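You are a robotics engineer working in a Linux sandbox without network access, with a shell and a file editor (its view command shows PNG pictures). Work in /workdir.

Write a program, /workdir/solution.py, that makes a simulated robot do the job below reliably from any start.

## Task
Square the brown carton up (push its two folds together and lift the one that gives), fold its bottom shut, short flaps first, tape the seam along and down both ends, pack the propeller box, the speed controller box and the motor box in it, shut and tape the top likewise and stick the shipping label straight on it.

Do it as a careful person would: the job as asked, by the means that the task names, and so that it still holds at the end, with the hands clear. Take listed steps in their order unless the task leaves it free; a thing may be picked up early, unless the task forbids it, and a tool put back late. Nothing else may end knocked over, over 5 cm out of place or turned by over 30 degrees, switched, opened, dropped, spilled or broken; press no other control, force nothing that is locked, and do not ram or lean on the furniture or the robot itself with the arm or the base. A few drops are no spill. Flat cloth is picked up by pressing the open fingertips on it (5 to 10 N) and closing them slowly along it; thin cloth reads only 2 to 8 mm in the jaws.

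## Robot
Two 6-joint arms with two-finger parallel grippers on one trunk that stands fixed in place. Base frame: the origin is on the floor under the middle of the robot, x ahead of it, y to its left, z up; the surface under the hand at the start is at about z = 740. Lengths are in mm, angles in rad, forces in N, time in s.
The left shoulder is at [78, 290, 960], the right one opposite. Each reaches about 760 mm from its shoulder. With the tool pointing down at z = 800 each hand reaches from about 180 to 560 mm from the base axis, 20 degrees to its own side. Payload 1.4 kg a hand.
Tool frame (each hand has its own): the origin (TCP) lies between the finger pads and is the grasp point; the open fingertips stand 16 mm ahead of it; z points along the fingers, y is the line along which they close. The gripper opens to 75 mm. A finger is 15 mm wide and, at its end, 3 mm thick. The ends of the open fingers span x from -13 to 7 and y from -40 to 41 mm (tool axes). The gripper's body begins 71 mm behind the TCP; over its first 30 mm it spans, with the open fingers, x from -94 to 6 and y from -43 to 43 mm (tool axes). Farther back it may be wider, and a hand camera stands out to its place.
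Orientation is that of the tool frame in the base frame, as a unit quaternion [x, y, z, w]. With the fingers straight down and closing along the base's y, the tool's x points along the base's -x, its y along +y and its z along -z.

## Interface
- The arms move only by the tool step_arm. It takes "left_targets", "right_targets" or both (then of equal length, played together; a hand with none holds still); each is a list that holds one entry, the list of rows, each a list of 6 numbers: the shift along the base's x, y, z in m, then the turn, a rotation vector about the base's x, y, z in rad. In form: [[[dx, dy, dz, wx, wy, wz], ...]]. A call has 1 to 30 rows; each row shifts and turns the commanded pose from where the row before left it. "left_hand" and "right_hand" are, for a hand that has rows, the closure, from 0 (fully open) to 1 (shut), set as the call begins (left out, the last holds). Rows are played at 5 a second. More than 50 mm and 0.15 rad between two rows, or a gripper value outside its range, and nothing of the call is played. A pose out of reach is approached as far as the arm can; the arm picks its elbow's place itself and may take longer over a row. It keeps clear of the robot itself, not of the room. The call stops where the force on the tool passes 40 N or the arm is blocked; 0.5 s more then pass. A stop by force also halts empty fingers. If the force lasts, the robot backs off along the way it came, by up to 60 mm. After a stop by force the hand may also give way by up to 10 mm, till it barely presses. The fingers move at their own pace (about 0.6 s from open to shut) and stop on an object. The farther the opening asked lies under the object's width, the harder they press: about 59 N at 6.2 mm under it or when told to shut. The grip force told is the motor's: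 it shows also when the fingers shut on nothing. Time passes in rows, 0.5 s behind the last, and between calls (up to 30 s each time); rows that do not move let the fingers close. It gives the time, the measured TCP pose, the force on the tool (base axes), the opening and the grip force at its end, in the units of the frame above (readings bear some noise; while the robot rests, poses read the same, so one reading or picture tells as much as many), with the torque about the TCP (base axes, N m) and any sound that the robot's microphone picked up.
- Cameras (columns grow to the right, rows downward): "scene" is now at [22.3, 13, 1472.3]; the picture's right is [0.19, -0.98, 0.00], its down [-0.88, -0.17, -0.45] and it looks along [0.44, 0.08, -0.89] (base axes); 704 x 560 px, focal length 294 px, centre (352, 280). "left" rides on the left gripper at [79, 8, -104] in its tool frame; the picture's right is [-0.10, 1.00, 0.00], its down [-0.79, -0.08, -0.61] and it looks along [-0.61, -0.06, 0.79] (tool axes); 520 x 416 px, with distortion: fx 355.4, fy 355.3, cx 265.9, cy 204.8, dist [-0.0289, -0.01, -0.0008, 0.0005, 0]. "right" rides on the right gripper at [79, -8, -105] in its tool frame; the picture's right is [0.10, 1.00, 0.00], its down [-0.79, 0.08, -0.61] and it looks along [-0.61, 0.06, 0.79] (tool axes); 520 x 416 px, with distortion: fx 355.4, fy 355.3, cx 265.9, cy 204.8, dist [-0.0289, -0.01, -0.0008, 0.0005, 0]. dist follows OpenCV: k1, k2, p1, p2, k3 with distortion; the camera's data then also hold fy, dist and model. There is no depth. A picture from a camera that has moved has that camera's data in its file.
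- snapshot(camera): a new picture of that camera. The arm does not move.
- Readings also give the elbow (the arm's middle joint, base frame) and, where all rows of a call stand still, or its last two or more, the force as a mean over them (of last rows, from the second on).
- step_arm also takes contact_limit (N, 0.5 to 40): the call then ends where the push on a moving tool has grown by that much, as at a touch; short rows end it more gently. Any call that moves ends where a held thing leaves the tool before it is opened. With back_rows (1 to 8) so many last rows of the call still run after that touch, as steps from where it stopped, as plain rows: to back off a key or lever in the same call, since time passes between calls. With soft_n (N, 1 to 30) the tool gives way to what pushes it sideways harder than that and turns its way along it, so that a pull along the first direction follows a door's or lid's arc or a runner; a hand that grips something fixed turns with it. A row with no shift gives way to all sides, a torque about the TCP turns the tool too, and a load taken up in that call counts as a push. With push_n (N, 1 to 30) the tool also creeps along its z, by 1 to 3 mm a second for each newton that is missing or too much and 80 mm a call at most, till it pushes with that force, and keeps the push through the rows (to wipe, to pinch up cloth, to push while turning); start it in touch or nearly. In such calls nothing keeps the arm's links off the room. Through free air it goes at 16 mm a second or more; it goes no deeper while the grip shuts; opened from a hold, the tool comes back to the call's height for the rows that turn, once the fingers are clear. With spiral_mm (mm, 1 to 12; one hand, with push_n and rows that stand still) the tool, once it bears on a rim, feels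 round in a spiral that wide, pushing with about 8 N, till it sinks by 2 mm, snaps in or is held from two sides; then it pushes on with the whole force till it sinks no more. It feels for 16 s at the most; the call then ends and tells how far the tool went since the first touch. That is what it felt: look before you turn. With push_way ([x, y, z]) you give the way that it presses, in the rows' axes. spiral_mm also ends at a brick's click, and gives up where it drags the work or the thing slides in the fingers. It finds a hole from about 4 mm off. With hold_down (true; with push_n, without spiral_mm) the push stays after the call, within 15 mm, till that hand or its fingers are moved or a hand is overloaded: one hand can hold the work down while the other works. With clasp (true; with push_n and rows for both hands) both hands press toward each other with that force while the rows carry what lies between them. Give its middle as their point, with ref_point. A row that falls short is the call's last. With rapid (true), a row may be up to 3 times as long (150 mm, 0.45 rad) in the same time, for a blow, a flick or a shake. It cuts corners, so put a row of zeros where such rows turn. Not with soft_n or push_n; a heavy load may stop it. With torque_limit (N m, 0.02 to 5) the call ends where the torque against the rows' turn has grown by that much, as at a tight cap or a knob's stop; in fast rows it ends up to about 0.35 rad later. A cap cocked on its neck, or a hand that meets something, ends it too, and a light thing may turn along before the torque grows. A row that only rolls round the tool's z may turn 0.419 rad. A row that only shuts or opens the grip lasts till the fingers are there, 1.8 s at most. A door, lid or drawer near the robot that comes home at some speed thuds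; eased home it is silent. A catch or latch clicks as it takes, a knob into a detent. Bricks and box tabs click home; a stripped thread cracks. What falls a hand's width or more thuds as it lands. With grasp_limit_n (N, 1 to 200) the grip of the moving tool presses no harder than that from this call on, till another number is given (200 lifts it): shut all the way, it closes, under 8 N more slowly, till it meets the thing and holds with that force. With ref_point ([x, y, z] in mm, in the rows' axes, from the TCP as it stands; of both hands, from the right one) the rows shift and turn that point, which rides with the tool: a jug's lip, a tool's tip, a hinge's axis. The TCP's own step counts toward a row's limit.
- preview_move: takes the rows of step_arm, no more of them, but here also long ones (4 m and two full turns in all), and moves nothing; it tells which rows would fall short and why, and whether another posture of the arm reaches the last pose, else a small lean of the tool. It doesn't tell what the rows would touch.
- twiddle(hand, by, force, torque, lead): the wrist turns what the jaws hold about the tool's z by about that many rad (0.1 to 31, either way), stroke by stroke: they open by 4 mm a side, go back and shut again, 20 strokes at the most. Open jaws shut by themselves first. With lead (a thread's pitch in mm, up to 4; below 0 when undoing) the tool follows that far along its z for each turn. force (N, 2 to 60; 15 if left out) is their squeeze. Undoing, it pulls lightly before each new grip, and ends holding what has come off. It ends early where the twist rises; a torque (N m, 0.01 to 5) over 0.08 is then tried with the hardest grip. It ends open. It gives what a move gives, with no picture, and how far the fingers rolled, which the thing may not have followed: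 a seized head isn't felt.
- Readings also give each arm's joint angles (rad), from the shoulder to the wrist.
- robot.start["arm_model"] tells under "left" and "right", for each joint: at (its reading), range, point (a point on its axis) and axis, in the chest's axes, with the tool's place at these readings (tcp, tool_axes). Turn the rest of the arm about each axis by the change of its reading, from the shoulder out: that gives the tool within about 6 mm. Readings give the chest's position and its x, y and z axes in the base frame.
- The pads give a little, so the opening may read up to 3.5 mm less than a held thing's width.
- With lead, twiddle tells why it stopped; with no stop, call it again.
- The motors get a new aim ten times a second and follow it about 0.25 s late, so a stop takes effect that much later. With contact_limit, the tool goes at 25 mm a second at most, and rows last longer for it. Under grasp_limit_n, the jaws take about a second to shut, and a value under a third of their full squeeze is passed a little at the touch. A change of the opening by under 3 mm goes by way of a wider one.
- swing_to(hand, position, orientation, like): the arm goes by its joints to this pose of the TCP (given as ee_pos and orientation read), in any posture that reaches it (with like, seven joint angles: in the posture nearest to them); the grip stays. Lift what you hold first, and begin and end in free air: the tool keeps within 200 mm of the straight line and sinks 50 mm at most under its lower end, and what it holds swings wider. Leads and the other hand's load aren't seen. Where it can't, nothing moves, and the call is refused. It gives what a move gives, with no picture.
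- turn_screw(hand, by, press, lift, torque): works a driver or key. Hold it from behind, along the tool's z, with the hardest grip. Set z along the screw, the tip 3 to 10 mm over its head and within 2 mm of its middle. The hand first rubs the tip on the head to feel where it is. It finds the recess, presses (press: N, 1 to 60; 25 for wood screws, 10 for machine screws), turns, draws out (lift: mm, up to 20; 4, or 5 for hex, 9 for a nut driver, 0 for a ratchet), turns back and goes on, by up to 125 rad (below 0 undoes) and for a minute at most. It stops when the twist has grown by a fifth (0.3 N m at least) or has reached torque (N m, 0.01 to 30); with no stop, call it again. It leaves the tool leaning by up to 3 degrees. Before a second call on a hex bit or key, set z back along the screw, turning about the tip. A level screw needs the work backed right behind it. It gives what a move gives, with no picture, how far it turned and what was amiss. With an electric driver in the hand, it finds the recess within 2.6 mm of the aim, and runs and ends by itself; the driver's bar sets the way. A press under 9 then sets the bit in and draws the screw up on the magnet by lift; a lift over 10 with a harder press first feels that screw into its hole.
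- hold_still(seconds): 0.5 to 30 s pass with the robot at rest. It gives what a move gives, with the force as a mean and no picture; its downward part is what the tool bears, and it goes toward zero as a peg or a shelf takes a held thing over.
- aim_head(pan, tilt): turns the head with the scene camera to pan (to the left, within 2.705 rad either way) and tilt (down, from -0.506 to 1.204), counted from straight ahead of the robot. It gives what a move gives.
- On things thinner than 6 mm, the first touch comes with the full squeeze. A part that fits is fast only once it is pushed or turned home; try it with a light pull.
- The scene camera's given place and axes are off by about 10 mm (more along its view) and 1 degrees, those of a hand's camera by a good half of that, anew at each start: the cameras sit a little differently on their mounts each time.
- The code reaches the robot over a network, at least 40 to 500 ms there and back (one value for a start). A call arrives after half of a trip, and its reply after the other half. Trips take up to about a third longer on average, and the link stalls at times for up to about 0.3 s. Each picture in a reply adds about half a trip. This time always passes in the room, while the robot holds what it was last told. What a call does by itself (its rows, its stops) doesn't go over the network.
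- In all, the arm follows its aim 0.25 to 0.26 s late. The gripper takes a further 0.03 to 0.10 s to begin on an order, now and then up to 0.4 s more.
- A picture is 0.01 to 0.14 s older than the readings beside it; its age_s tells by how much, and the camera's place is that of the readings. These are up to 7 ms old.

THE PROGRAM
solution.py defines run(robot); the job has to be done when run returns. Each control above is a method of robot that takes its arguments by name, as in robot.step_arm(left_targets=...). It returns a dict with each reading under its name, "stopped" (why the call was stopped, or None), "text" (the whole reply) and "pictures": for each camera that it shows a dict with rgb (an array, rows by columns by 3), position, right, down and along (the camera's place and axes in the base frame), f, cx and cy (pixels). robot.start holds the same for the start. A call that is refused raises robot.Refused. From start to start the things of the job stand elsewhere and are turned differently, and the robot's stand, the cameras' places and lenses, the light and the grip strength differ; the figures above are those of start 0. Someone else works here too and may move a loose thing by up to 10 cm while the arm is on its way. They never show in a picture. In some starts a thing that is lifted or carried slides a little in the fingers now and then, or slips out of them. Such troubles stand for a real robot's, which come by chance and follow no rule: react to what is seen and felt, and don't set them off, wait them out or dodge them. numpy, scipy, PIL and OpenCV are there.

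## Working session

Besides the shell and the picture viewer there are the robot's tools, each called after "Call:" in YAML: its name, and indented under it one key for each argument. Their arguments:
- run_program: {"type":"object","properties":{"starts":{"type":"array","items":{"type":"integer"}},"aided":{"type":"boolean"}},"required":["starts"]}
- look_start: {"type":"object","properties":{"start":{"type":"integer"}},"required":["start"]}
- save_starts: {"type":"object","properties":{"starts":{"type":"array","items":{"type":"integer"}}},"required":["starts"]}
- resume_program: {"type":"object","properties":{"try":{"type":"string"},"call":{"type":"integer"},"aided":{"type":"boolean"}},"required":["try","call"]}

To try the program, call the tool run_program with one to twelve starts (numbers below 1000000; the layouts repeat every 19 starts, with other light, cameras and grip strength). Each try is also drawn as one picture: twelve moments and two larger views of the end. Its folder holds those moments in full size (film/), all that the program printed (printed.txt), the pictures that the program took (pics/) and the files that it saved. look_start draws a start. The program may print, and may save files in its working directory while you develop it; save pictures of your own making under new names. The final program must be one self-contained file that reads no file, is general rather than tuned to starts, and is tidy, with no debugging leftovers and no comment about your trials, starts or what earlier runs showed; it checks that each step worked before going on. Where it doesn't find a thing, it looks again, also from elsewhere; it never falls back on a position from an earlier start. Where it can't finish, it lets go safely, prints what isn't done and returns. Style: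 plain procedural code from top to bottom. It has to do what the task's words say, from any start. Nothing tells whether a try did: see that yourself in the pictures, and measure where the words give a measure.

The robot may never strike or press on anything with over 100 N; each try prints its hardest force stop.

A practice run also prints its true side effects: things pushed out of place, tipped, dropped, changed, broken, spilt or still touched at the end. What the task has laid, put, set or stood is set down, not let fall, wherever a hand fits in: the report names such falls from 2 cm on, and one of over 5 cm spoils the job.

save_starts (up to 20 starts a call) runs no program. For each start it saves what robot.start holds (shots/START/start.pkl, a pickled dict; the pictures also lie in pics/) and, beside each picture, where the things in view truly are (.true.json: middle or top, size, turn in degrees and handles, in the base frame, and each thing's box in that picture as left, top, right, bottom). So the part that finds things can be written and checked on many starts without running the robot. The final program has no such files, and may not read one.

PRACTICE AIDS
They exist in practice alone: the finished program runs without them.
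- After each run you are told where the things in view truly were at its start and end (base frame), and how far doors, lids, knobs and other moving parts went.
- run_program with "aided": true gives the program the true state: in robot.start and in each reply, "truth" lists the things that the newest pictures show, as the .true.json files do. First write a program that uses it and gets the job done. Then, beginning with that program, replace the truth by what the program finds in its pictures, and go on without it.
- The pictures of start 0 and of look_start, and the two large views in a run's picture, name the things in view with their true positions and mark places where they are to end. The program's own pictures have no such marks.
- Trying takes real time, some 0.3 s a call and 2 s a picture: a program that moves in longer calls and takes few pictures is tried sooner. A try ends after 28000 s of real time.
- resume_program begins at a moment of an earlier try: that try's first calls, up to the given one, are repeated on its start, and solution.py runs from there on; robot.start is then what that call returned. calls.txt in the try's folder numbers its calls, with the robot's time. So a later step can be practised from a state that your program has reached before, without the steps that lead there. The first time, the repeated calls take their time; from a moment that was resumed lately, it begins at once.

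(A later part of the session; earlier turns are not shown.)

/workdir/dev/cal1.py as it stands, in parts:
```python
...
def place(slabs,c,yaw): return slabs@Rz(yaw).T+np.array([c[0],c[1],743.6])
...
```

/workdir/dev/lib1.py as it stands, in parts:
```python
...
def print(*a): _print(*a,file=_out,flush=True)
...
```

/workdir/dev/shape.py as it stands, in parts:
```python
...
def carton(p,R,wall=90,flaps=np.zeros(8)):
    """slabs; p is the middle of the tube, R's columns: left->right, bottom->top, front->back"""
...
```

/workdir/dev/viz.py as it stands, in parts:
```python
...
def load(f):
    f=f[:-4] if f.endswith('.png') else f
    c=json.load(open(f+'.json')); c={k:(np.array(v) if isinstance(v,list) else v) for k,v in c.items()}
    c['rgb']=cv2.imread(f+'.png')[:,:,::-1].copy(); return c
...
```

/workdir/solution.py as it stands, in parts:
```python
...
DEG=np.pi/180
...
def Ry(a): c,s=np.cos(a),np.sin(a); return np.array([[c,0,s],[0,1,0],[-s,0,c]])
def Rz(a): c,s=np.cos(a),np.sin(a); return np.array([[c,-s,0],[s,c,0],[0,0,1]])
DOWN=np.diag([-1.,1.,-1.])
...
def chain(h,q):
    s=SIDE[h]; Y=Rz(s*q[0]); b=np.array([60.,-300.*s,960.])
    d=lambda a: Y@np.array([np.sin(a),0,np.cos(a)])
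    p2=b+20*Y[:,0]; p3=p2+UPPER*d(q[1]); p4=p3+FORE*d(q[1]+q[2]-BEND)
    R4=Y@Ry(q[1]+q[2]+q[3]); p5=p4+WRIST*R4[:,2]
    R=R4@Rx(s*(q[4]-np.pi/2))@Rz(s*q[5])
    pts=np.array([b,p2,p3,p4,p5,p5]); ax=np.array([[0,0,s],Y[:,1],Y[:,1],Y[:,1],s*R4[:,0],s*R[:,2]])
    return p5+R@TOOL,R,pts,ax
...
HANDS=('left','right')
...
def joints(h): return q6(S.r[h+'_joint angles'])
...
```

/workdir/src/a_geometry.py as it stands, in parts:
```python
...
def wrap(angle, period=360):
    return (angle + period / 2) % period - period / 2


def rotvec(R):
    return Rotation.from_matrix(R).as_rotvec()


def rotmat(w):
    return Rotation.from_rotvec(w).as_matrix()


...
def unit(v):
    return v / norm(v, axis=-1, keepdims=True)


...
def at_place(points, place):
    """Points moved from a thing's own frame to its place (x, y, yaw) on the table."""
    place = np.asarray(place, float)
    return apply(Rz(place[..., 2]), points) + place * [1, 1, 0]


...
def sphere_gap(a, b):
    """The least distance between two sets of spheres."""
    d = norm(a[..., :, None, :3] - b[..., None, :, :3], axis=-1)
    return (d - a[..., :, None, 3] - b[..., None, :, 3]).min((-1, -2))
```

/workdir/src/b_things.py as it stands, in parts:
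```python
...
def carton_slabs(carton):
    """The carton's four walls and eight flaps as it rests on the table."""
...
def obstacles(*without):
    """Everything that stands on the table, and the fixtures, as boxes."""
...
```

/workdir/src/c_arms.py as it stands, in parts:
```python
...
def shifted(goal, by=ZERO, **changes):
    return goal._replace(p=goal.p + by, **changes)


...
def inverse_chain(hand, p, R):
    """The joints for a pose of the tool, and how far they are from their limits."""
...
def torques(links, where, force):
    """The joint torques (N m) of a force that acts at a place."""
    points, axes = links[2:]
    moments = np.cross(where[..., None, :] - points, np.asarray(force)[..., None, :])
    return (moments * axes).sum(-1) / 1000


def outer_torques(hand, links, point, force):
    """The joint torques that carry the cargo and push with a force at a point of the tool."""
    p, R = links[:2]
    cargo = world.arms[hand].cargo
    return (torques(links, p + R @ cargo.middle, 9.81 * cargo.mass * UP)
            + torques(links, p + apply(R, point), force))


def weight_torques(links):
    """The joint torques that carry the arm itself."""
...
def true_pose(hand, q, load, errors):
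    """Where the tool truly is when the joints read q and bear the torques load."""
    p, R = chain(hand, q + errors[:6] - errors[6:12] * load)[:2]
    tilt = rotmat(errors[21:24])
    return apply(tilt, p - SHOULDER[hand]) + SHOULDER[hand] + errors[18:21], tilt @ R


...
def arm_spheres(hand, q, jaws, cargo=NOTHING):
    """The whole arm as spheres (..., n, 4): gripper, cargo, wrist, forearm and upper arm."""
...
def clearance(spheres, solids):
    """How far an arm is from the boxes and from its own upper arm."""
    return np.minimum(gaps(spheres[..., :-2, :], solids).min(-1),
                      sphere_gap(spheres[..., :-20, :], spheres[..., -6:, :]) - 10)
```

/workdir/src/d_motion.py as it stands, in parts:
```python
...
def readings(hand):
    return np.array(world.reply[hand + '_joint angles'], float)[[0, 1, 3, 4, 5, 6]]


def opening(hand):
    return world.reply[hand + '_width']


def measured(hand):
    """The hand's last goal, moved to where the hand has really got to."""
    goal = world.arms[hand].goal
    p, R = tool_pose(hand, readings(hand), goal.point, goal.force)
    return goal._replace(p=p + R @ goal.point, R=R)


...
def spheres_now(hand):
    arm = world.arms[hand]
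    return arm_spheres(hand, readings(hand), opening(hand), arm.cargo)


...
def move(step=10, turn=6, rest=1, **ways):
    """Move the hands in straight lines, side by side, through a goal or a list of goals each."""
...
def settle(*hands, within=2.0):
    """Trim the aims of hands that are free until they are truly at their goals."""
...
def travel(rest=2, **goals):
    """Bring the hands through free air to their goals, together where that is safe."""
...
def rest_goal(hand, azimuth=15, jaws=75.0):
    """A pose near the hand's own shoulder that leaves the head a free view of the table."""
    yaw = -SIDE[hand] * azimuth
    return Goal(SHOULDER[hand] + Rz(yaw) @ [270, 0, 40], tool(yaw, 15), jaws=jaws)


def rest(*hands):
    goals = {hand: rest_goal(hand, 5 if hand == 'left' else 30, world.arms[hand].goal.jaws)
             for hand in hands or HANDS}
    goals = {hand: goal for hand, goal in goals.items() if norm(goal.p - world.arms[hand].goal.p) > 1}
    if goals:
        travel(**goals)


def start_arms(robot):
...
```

```bash
cd /workdir; cat > src/e_vision.py <<'E'

# ------------------------------------------------------------------ seeing

def place_view(view, errors):
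    """Give a view its camera's true position and axes, from the errors of its arm or head."""
    if view.camera == 'scene':
        view.p, view.R = view.read_p + errors[:3], rotmat(errors[3:]) @ view.read_R
    else:
        p, R = true_pose(view.camera, view.q, view.load, errors)
        mount_p, mount_R = world.arms[view.camera].mount
        view.p, view.R = p + R @ (mount_p + errors[12:15]), R @ rotmat(errors[15:18]) @ mount_R
    return view


def project(view, points):
    local = (points - view.p) @ view.R
    xy = local[..., :2] / np.maximum(local[..., 2:], 20)
    k1, k2, p1, p2 = view.dist
    r2 = np.minimum((xy ** 2).sum(-1, keepdims=True), 2)
    near = np.clip(xy, -1.5, 1.5)
    skew = 2 * near * (near @ [[p2], [p1]]) + r2 * [p2, p1]
    return (xy * (1 + k1 * r2 + k2 * r2 ** 2) + skew) * view.f + view.centre


def on_plane(view, pixel, z):
    """Where the ray through a pixel meets a height, lens distortion aside."""
    ray = view.R @ np.r_[(pixel - view.centre) / view.f, 1]
    return view.p + ray * (z - view.p[2]) / min(ray[2], -0.05)


def take(camera):
    picture = world.robot.snapshot(camera=camera)['pictures'][camera]
    view = SimpleNamespace(
        camera=camera, rgb=picture['rgb'], read_p=np.array(picture['position'], float),
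        read_R=np.array([picture[key] for key in ('right', 'down', 'along')], float).T,
        f=np.array([picture['f'], picture.get('fy', picture['f'])]),
        centre=np.array([picture['cx'], picture['cy']]), dist=picture.get('dist', np.zeros(4))[:4],
        arms={hand: spheres_now(hand) for hand in HANDS})
    if camera == 'scene':
        return place_view(view, world.head_errors)
    arm = world.arms[camera]
    R = view.read_R @ arm.mount[1].T
    view.q = inverse_chain(camera, view.read_p - R @ arm.mount[0], R)[0]
    links = chain(camera, view.q)
    view.load = weight_torques(links) + outer_torques(camera, links, arm.goal.point, arm.goal.force)
    return place_view(view, arm.errors)


def viewpoints(hand, target, distances, room):
    """Many free poses from which the hand's camera has a target in view, and their joints."""
    random = np.random.default_rng(0)
    count = 1500
    R = (Rz(random.uniform(-180, 180, count)) @ Ry(-75 * random.uniform(0, 1, count))
         @ Rz(random.uniform(-180, 180, count)) @ DOWN)
    sight = R @ unit(np.array([-0.42, 0, 0.9]))
    p = target - sight * random.uniform(*distances, (count, 1)) - R @ world.arms[hand].mount[0]
    q, margin = inverse_chain(hand, p, R)
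    good = np.flatnonzero((margin > 0.2) & (sight[:, 2] < -0.55))
    spheres = arm_spheres(hand, q[good], 75)
    good = good[(clearance(spheres, np.concatenate([obstacles(), TABLE_TOP])) > room)
                & (sphere_gap(spheres, spheres_now(OTHER[hand])) > 60)]
    return [Goal(p[i], R[i], jaws=75.0) for i in good], q[good]


def spread_views(hand, target, count):
    """Poses that view a target with the arm in postures as unlike as can be, in a short tour."""
    goals, q = viewpoints(hand, target, (290, 400), 45)
    q = q * [1.5, 1.5, 1.5, 1, 1, 0.5]
    chosen = [norm(q - q.mean(0), axis=1).argmin()]
    while len(chosen) < count:
        chosen.append(norm(q[:, None] - q[chosen], axis=2).min(1).argmax())
    tour = [chosen.pop(0)]
    while chosen:
        tour.append(chosen.pop(np.abs(q[chosen] - q[tour[-1]])[:, 3:].sum(1).argmin()))
    return [goals[i] for i in tour]

E
cat > dev/overlay.py <<'E'

# ================================================================== DEV OVERLAY
import pickle, os, traceback, time as _time, copy, sys
np.set_printoptions(precision=1, suppress=True, linewidth=200)
_out = open('out.txt', 'w')
def log(*a): print(*a, file=_out, flush=True)
dev = SimpleNamespace(n=0, truth={}, seen={}, log=[], views=0, dry=False)
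class Recorder:
    def __init__(s, robot): s.robot = robot; s.start = robot.start; s.Refused = robot.Refused
    def __getattr__(s, name):
        def call(**kw):
            r = getattr(s.robot, name)(**kw); dev.n += 1
            if name == 'snapshot': dev.seen = {t['name']: t for t in r.get('truth', [])}; dev.truth.update(dev.seen)
            if r.get('heard'): log('      HEARD', r['heard'])
            for l in r.get('text', '').split('\n'):
                if 'out of reach' in l or 'leant' in l or l.startswith('stopped'): log('      !!', l.replace('out of reach, approached as far as the arm can', '')[:160])
            dev.log.append((dev.n, name, kw, {k: v for k, v in r.items() if k != 'pictures'}, {h: (a.sent.copy(), a.wanted.copy(), a.drift.copy(), a.trim.copy(), a.cargo.name) for h, a in world.arms.items()}))
            return r
        return call
def plain(x):
    if isinstance(x, tuple) and hasattr(x, '_fields'): return {'_t': type(x).__name__, **{k: plain(v) for k, v in x._asdict().items()}}
    if isinstance(x, SimpleNamespace): return {'_t': 'SimpleNamespace', **{k: plain(v) for k, v in vars(x).items() if k not in ('robot',)}}
    if isinstance(x, dict): return {k: plain(v) for k, v in x.items() if k not in ('pictures',)}
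    return x
def unplain(x):
    if isinstance(x, dict):
        d = {k: unplain(v) for k, v in x.items() if k != '_t'}
        return globals()[x['_t']](**d) if '_t' in x else d
    return x
_take = take
def take(camera):
    v = _take(camera); os.makedirs('views', exist_ok=True); dev.views += 1; v.n = dev.n
    if not dev.dry:
        d = {k: x for k, x in vars(v).items() if k in ('camera', 'read_p', 'read_R', 'f', 'centre', 'dist', 'arms', 'q', 'load', 'p', 'R', 'n')}
        pickle.dump({'view': d, 'png': cv2.imencode('.png', v.rgb)[1], 'truth': dev.seen, 'world': plain(world)}, open('views/%04d_%s.pkl' % (dev.n, camera), 'wb'))
    return v
def felt(h):
    a = world.arms[h]; q = readings(h); links = chain(h, q)
    t = STIFFNESS * (a.sent - q - a.trim - a.friction * a.drift) - outer_torques(h, links, ZERO, ZERO)
    A = np.array([torques(links, links[0] + links[1] @ a.goal.point, e) for e in np.eye(3)]).T; w = 1 / np.array([.3, 1.2, 1.2, .2, .2, .2])
    return np.linalg.lstsq(A * w[:, None], t * w, rcond=None)[0]
_play = play
def play(paths, goals, rest):
    try: _play(paths, goals, rest)
    finally:
        f = sys._getframe(1)
        while f.f_code.co_name in ('move', 'run', 'travel', 'grip', '<lambda>') and f.f_back: f = f.f_back
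        for h in paths:
            g, m = goals[h], measured(h)
            log('%4d %4.0f %s' % (dev.n, world.reply['time'], f.f_code.co_name[:12]), h[0], g.p.round(0), 'e', m.p - g.p, rotvec(m.R @ g.R.T) / DEG, 'F', felt(h), 'w%.0f' % opening(h))
def dump(): pickle.dump(dev.log, open('log.pkl', 'wb'))
def true_place(name):
    t = dev.truth.get({'tape gun': 'red tape gun', 'leaflet': 'carton leaflet'}.get(name, name))
    if not t: return None
    p = np.array([*t['centre'][:2], t['yaw']], float)
    if name in ('label feeder', 'leaflet'): p[2] = wrap(p[2] + 90)
    if name == 'leaflet': p[:2] -= (Rz(p[2]) @ [96.5, 0, 0])[:2]
    return p
E
cat > dev/x1.py <<'E'
def run(robot):
    robot = Recorder(robot); world.arms = {}; world.places = {}; world.carton = None; world.sizes = dict(BOXES); world.head_errors = np.zeros(6)
    dev.truth = {t['name']: t for t in robot.start.get('truth', [])}
    try:
        start_arms(robot)
        world.reply = robot.aim_head(pan=-0.3, tilt=1.08)
        travel(left=rest_goal('left', 12), right=rest_goal('right', 80)); take('scene')
        t = dev.truth['brown carton']; c = np.array(t['centre']) + Rz(t['yaw']) @ [70, 0, 0]
        world.carton = Carton(np.array([c[0], c[1], t['yaw'] + 90]), FLAT, 2.0, np.zeros(8))
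        for n in (*BOXES, 'tape gun', 'label feeder', 'leaflet'):
            if true_place(n) is not None: world.places[n] = true_place(n)
        log(world.places)
        for h in HANDS:
            for g in spread_views(h, c, 12): travel(rest=4, **{h: g}); take(h)
            for n in (('tape gun', 'motor box') if h == 'right' else (*BOXES, 'label feeder')):
                if n not in world.places: continue
                p = np.r_[world.places[n][:2], 770]; goals, q = viewpoints(h, p, (220, 300), 35)
                if goals: travel(rest=4, **{h: min(goals, key=lambda g: (g.R @ [-.42, 0, .9])[2])}); take(h)
            rest(h)
        take('scene')
        g = shifted(world.arms['right'].goal, [60, 0, 0]); move(right=g); settle('right')
        q = readings('right'); log((world.arms['right'].sent - q) / DEG)
        p, R = chain('right', q + .05)[:2]; r = robot.swing_to(hand='right', position=p.tolist(), orientation=Rotation.from_matrix(R).as_quat().tolist()); world.reply = r
        log((q + .05 - readings('right')) / DEG, r['text'][-300:])
        log(robot.preview_move(right_targets=[[[0.001, 0, 0, 0, 0, 0]]])['text'])
    except Exception: log(traceback.format_exc())
    dump()
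E
cat > dev/build.sh <<'E'
#!/bin/bash
# build.sh            -> final solution.py ;  build.sh x.py -> dev solution with overlay and x.py
cd /workdir; if [ -z "$1" ]; then cat src/*.py > solution.py; else cat src/*.py dev/overlay.py "$@" > solution.py; fi; python3 -m py_compile solution.py; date
E
chmod +x dev/build.sh; dev/build.sh dev/x1.py
cat > dev/dry2.py <<'E'
# ideal-arm dry run of solution.py: dry2.py start
import sys,pickle,os,json,glob,time,numpy as np
os.makedirs('/tmp/dry',exist_ok=True); os.chdir('/tmp/dry')
g={}; exec(compile(open('/workdir/solution.py').read(),'/workdir/solution.py','exec'),g); g['dev'].dry=True
s0=int(sys.argv[1]); st=pickle.load(open('/workdir/shots/%d/start.pkl'%s0,'rb'))
truth=[t for f in glob.glob('/workdir/shots/%d/pics/*.true.json'%s0) for t in json.load(open(f))['things']]
class Robot:
    Refused=Exception
    def __init__(s):
        s.start=dict(st,truth=truth); s.r=dict(s.start); s.P={h:g['chain'](h,np.array(st[h+'_joint angles'])[[0,1,3,4,5,6]])[:2] for h in g['HANDS']}
    def step_arm(s,**k):
        for h in g['HANDS']:
            if h+'_hand' in k: s.r[h+'_width']=75*(1-k[h+'_hand'])
            for row in k.get(h+'_targets',[[]])[0]:
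                row=np.array(row); p,R=s.P[h]; s.P[h]=(p+row[:3]*1000,g['rotmat'](row[3:])@R)
                if np.linalg.norm(row[:3])>.05 or np.linalg.norm(row[3:])>.15: print('ROW TOO LONG')
            q=g['inverse_chain'](h,*s.P[h])[0]; s.r[h+'_joint angles']=[q[0],q[1],0,*q[2:]]
        s.r['time']+=.2*max(len(k.get(h+'_targets',[[]])[0]) for h in g['HANDS'])+1
        return dict(s.r)
    def __getattr__(s,n): return lambda **k: dict(s.r)
t=time.time(); r=Robot(); g['run'](r); print('cpu %.0f sim %.0f'%(time.time()-t,r.r['time']))
E
python3 dev/dry2.py 0; cut -c1-150 /tmp/dry/out.txt | head -60
```

```text
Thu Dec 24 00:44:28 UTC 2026
cpu 1 sim 137
   2    5 <module> r [ 107. -566. 1000.] e [-1.5 -0.3  0.5] [-1.1  0.   0.7] F [ 0.5  0.6 -0.1] w75
   2    5 <module> l [ 324.  356. 1000.] e [-0.9  4.2  0.5] [ 1.3 -0.8 -0.4] F [-0.3 -1.2 -0.1] w75
{'propeller box': array([365., 155., -93.]), 'speed controller box': array([222., 278.,   2.]), 'motor box': array([237., 108., -65.]), 'label feeder'
   4    9 <module> l [331. -52. 871.] e [ 2.2 -8.1 -1.9] [-1.2 -0.3 -1.3] F [-0.3  1.5  1.7] w75
   6   12 <module> l [353.  51. 922.] e [-0.3 -1.1  3.1] [-1.2 -0.8 -1. ] F [-0.2 -0.2 -1.4] w75
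   8   16 <module> l [307. -29. 924.] e [ 0.2  2.1 -8.4] [ 1.6 -0.6 -0.5] F [-0.2  0.7  0.2] w75
  10   18 <module> l [ 350. -107.  916.] e [-0.6 -0.2 -5.5] [ 0.9  1.2 -0.8] F [-0.4 -0.2  1.9] w75
  12   21 <module> l [424. -67. 882.] e [-1.5 -0.  -4.4] [-0.   1.1 -0.7] F [ 0.1 -0.4  0.6] w75
  14   26 <module> l [354.   2. 937.] e [-6.6  2.8  5.3] [-0.   1.7  0.9] F [ 0.2 -0.9 -2.5] w75
  16   30 <module> l [245. -89. 940.] e [ 0.   0.8 -2.2] [ 0.9 -0.6  0.7] F [ 0.6 -0.4 -0.7] w75
  18   35 <module> l [ 302. -119.  893.] e [-0.2 -2.   5.1] [-1.5  0.3  0.8] F [-0.4 -0.  -1.9] w75
  20   38 <module> l [ 261. -133.  924.] e [ 1.3 -0.1  4.3] [-0.9 -0.9  1. ] F [ 0.1  0.4 -0.6] w75
  22   42 <module> l [420. -82. 888.] e [ 0.7  0.2 -2.4] [0.1 2.  0.8] F [ 0.2 -0.9 -0.7] w75
  24   46 <module> l [264.   7. 929.] e [-0.3  1.2  0.2] [ 0.1 -2.  -0.2] F [-0.5  1.8  1.2] w75
  27   54 <module> l [326.  43. 907.] e [2.  3.5 4.2] [-0.  -1.7  0.3] F [ 2.  -2.7 -3.5] w75
  30   64 <module> l [386. 172. 919.] e [ 1.2 -1.2 -0.1] [-0.7  1.5  1.1] F [ 0.1 -0.6 -1.6] w75
  32   67 <module> l [243. 295. 919.] e [-9.  -0.2  0.9] [ 0.3  0.8 -0.9] F [ 1.2 -1.3 -0.9] w75
  34   70 <module> l [258. 125. 919.] e [-1.  -2.8  1.9] [-1.1 -0.4  0.6] F [-0.2  1.6  0.4] w75
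  36   73 <module> l [501. 174. 882.] e [ 7.6 -0.8 -1.2] [-1.  -0.5  0.9] F [-1.  -0.1 -0.5] w75
  38   77 rest l [ 329.  324. 1000.] e [-8.8  3.5 -0.2] [ 1.   1.  -0.4] F [ 1.  -1.  -0.5] w75
  39   82 <module> r [ 302. -203.  942.] e [-1.5  2.5 -8.1] [0.5 1.  1.1] F [ 0.4 -1.   5.9] w75
  41   86 <module> r [304. -96. 887.] e [2.1 0.4 0.6] [-1.6  0.4  1.3] F [ 0.1 -0.8 -1.8] w75
  43   90 <module> r [ 308. -156.  977.] e [-0.9  0.3 -1.3] [1.1 0.3 0.6] F [-1.3  0.1  2.1] w75
  45   93 <module> r [ 250. -136.  985.] e [ 0.5 -0.3  1.7] [ 0.2 -1.   0.7] F [ 0.6 -0.8 -1.3] w75
  47   97 <module> r [ 286. -252.  955.] e [ 0.3  2.3 -0.6] [ 0.7 -0.8  1. ] F [-2.8 -0.3  2.5] w75
  49  101 <module> r [ 366. -308.  888.] e [-0.5  1.6 -0.3] [ 0.9  1.4 -1.2] F [ 0.3  0.3 -1.6] w75
  51  107 <module> r [ 299. -297.  871.] e [-1.2  2.  -3.1] [ 1.3  1.1 -1.1] F [-1.1  0.8  0.4] w75
  53  111 <module> r [ 432. -222.  884.] e [ 0.9 -0.8  2.5] [-1.   0.6 -0.2] F [ 0.7 -0.4  0.5] w75
  55  115 <module> r [349. -83. 978.] e [-0.9 -1.9  9. ] [-0.4 -1.3  1.1] F [ 0.8  0.5 -2.3] w75
  57  119 <module> r [205. -95. 948.] e [ 1.4 -1.4  0.3] [ 0.1 -1.3  0.9] F [-0.1 -0.3 -0.6] w75
  59  123 <module> r [ 345. -153.  912.] e [-1.6  0.9 -7.1] [ 0.8  1.3 -0.9] F [-0.9 -0.3  0.7] w75
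  61  126 <module> r [ 313. -221.  902.] e [-0.5  0.8  2.9] [ 0.9 -0.8 -0.6] F [ 0.2  1.1 -1.8] w75
  63  130 <module> r [249.  90. 895.] e [ 1.  -0.2 -4.9] [-1.6  0.3 -0.8] F [ 0.4 -0.4  2.1] w75
  65  134 rest r [ 294. -435. 1000.] e [-9.4  0.6 -0.2] [-0.5  1.3  0.4] F [ 1.3  0.5 -0.5] w75
  67  137 <module> r [ 354. -435. 1000.] e [-0.3 -0.7 -1.4] [-0.1  1.2 -0.9] F [ 0.3 -0.5  0.5] w75
[-0. -0.  0.  0. -0. -0.]
[2.9 2.9 2.9 2.9 2.9 2.9] .0, 0.01, 0.01]
right_width: 75.0
right_gripper_force: 0.1
right_joint angles: [0.625, 0.407, 0.0, 1.435, 1.299, 1.571, 0.609]
right_elbow: [161.0, -227.0, 1202.0]
chest position: [0.1, -0.0, 959.9]
chest axes: [[1.0, 0.0004, 0.0], [-0.0004, 1.0, 0.0], [0.0, 0.0, 1.0]]
head pan, tilt: [0.188, 1.105]
time: 0.0
left_ee_pos: [299.9, 144.8, 1002.7]
left_orientation: [0.003, 1.0, -0.005, -0.004]
left_ft_force: [-0.5, 0.5, 0.3]
left_moment: [-0.01, 0.04, -0.04]
left_width: 75.0
left_gripper_force: 0.1
left_joint angles: [0.494, 0.201, 0.0, 1.515, 1.426, 1.559, 0.489]
left_elbow: [124.0, 265.1, 1219.0]
right_ee_pos: [321.8, -80.5, 954.1]
right_orientation: [-0.008, 1.0, 0.0, 0.0]
right_ft_force: [-0.6, 1.2, -0.5]
right_moment: [0.0, 0.01, 0.01]
right_width: 75.0
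right_gripper_force: 0.1
right_joint angles: [0.625, 0.407, 0.0, 1.435, 1.299, 1.571, 0.609]
```

```bash
cd /workdir; cat >> dev/overlay.py <<'E'
WALLS = ('front', 'right', 'back', 'left')
PARTS = [w + ' wall' for w in WALLS] + [w + ' ' + e + ' flap' for e in ('bottom', 'top') for w in WALLS]
def true_carton(truth, guess):
    idx, cs, wall, flaps, known = [], [], guess.wall, np.array(guess.flaps, float), np.zeros(8, bool)
    for i, n in enumerate(PARTS):
        t = truth.get('brown carton' + (' ' + n if i else ''))
        if t:
            idx.append(i); cs.append(t['centre'])
            if i > 3: flaps[i - 4] = t['now']; known[i - 4] = True
            elif i: wall = 180 - t['now'] if i == 2 else t['now']
    if len(idx) < 2: return None, known, 0
    c = guess._replace(wall=wall, flaps=flaps); s = carton_slabs(c._replace(place=np.zeros(3))).mean(1)[idx]
    r = least_squares(lambda x: (at_place(s, x) - cs).ravel(), np.array(guess.place, float))
    return c._replace(place=r.x), known, np.abs(r.fun).max()
E
python3 - <<'E'
s=open('/workdir/dev/x1.py').read()
a=s.index("        t = dev.truth['brown carton']"); b=s.index("        for n in (*BOXES, 'tape gun'")
s=s[:a]+"        world.carton = true_carton(dev.truth, Carton(np.array([400, -200, 0.]), FLAT, 2.0, np.zeros(8)))[0]; c = np.r_[world.carton.place[:2], 745]; log(world.carton)\n"+s[b:]
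open('/workdir/dev/x1.py','w').write(s)
E
dev/build.sh dev/x1.py; python3 dev/dry2.py 6; head -4 /tmp/dry/out.txt | cut -c1-200
```

```text
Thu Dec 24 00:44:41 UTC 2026
cpu 1 sim 140
   2    4 <module> r [ 107. -566. 1000.] e [-4.2 -0.8  0.5] [-1.3  0.9  0.4] F [ 1.   0.7 -0.1] w75
   2    4 <module> l [ 324.  356. 1000.] e [ 0.3 -0.9  0.5] [-0.4 -1.2 -0.9] F [-0.5 -0.3 -0.2] w75
Carton(place=array([ 366.8, -179.7,   39.9]), turns=0, wall=2.0, flaps=array([0., 0., 0., 0., 0., 0., 0., 0.]))
{'propeller box': array([ 245.,  144., -178.]), 'speed controller box': array([414., 236.,  -4.]), 'motor box': array([ 306.,  309., -148.]), 'label feeder': array([413.,  86.,  22.]), 'leaflet': arra
```

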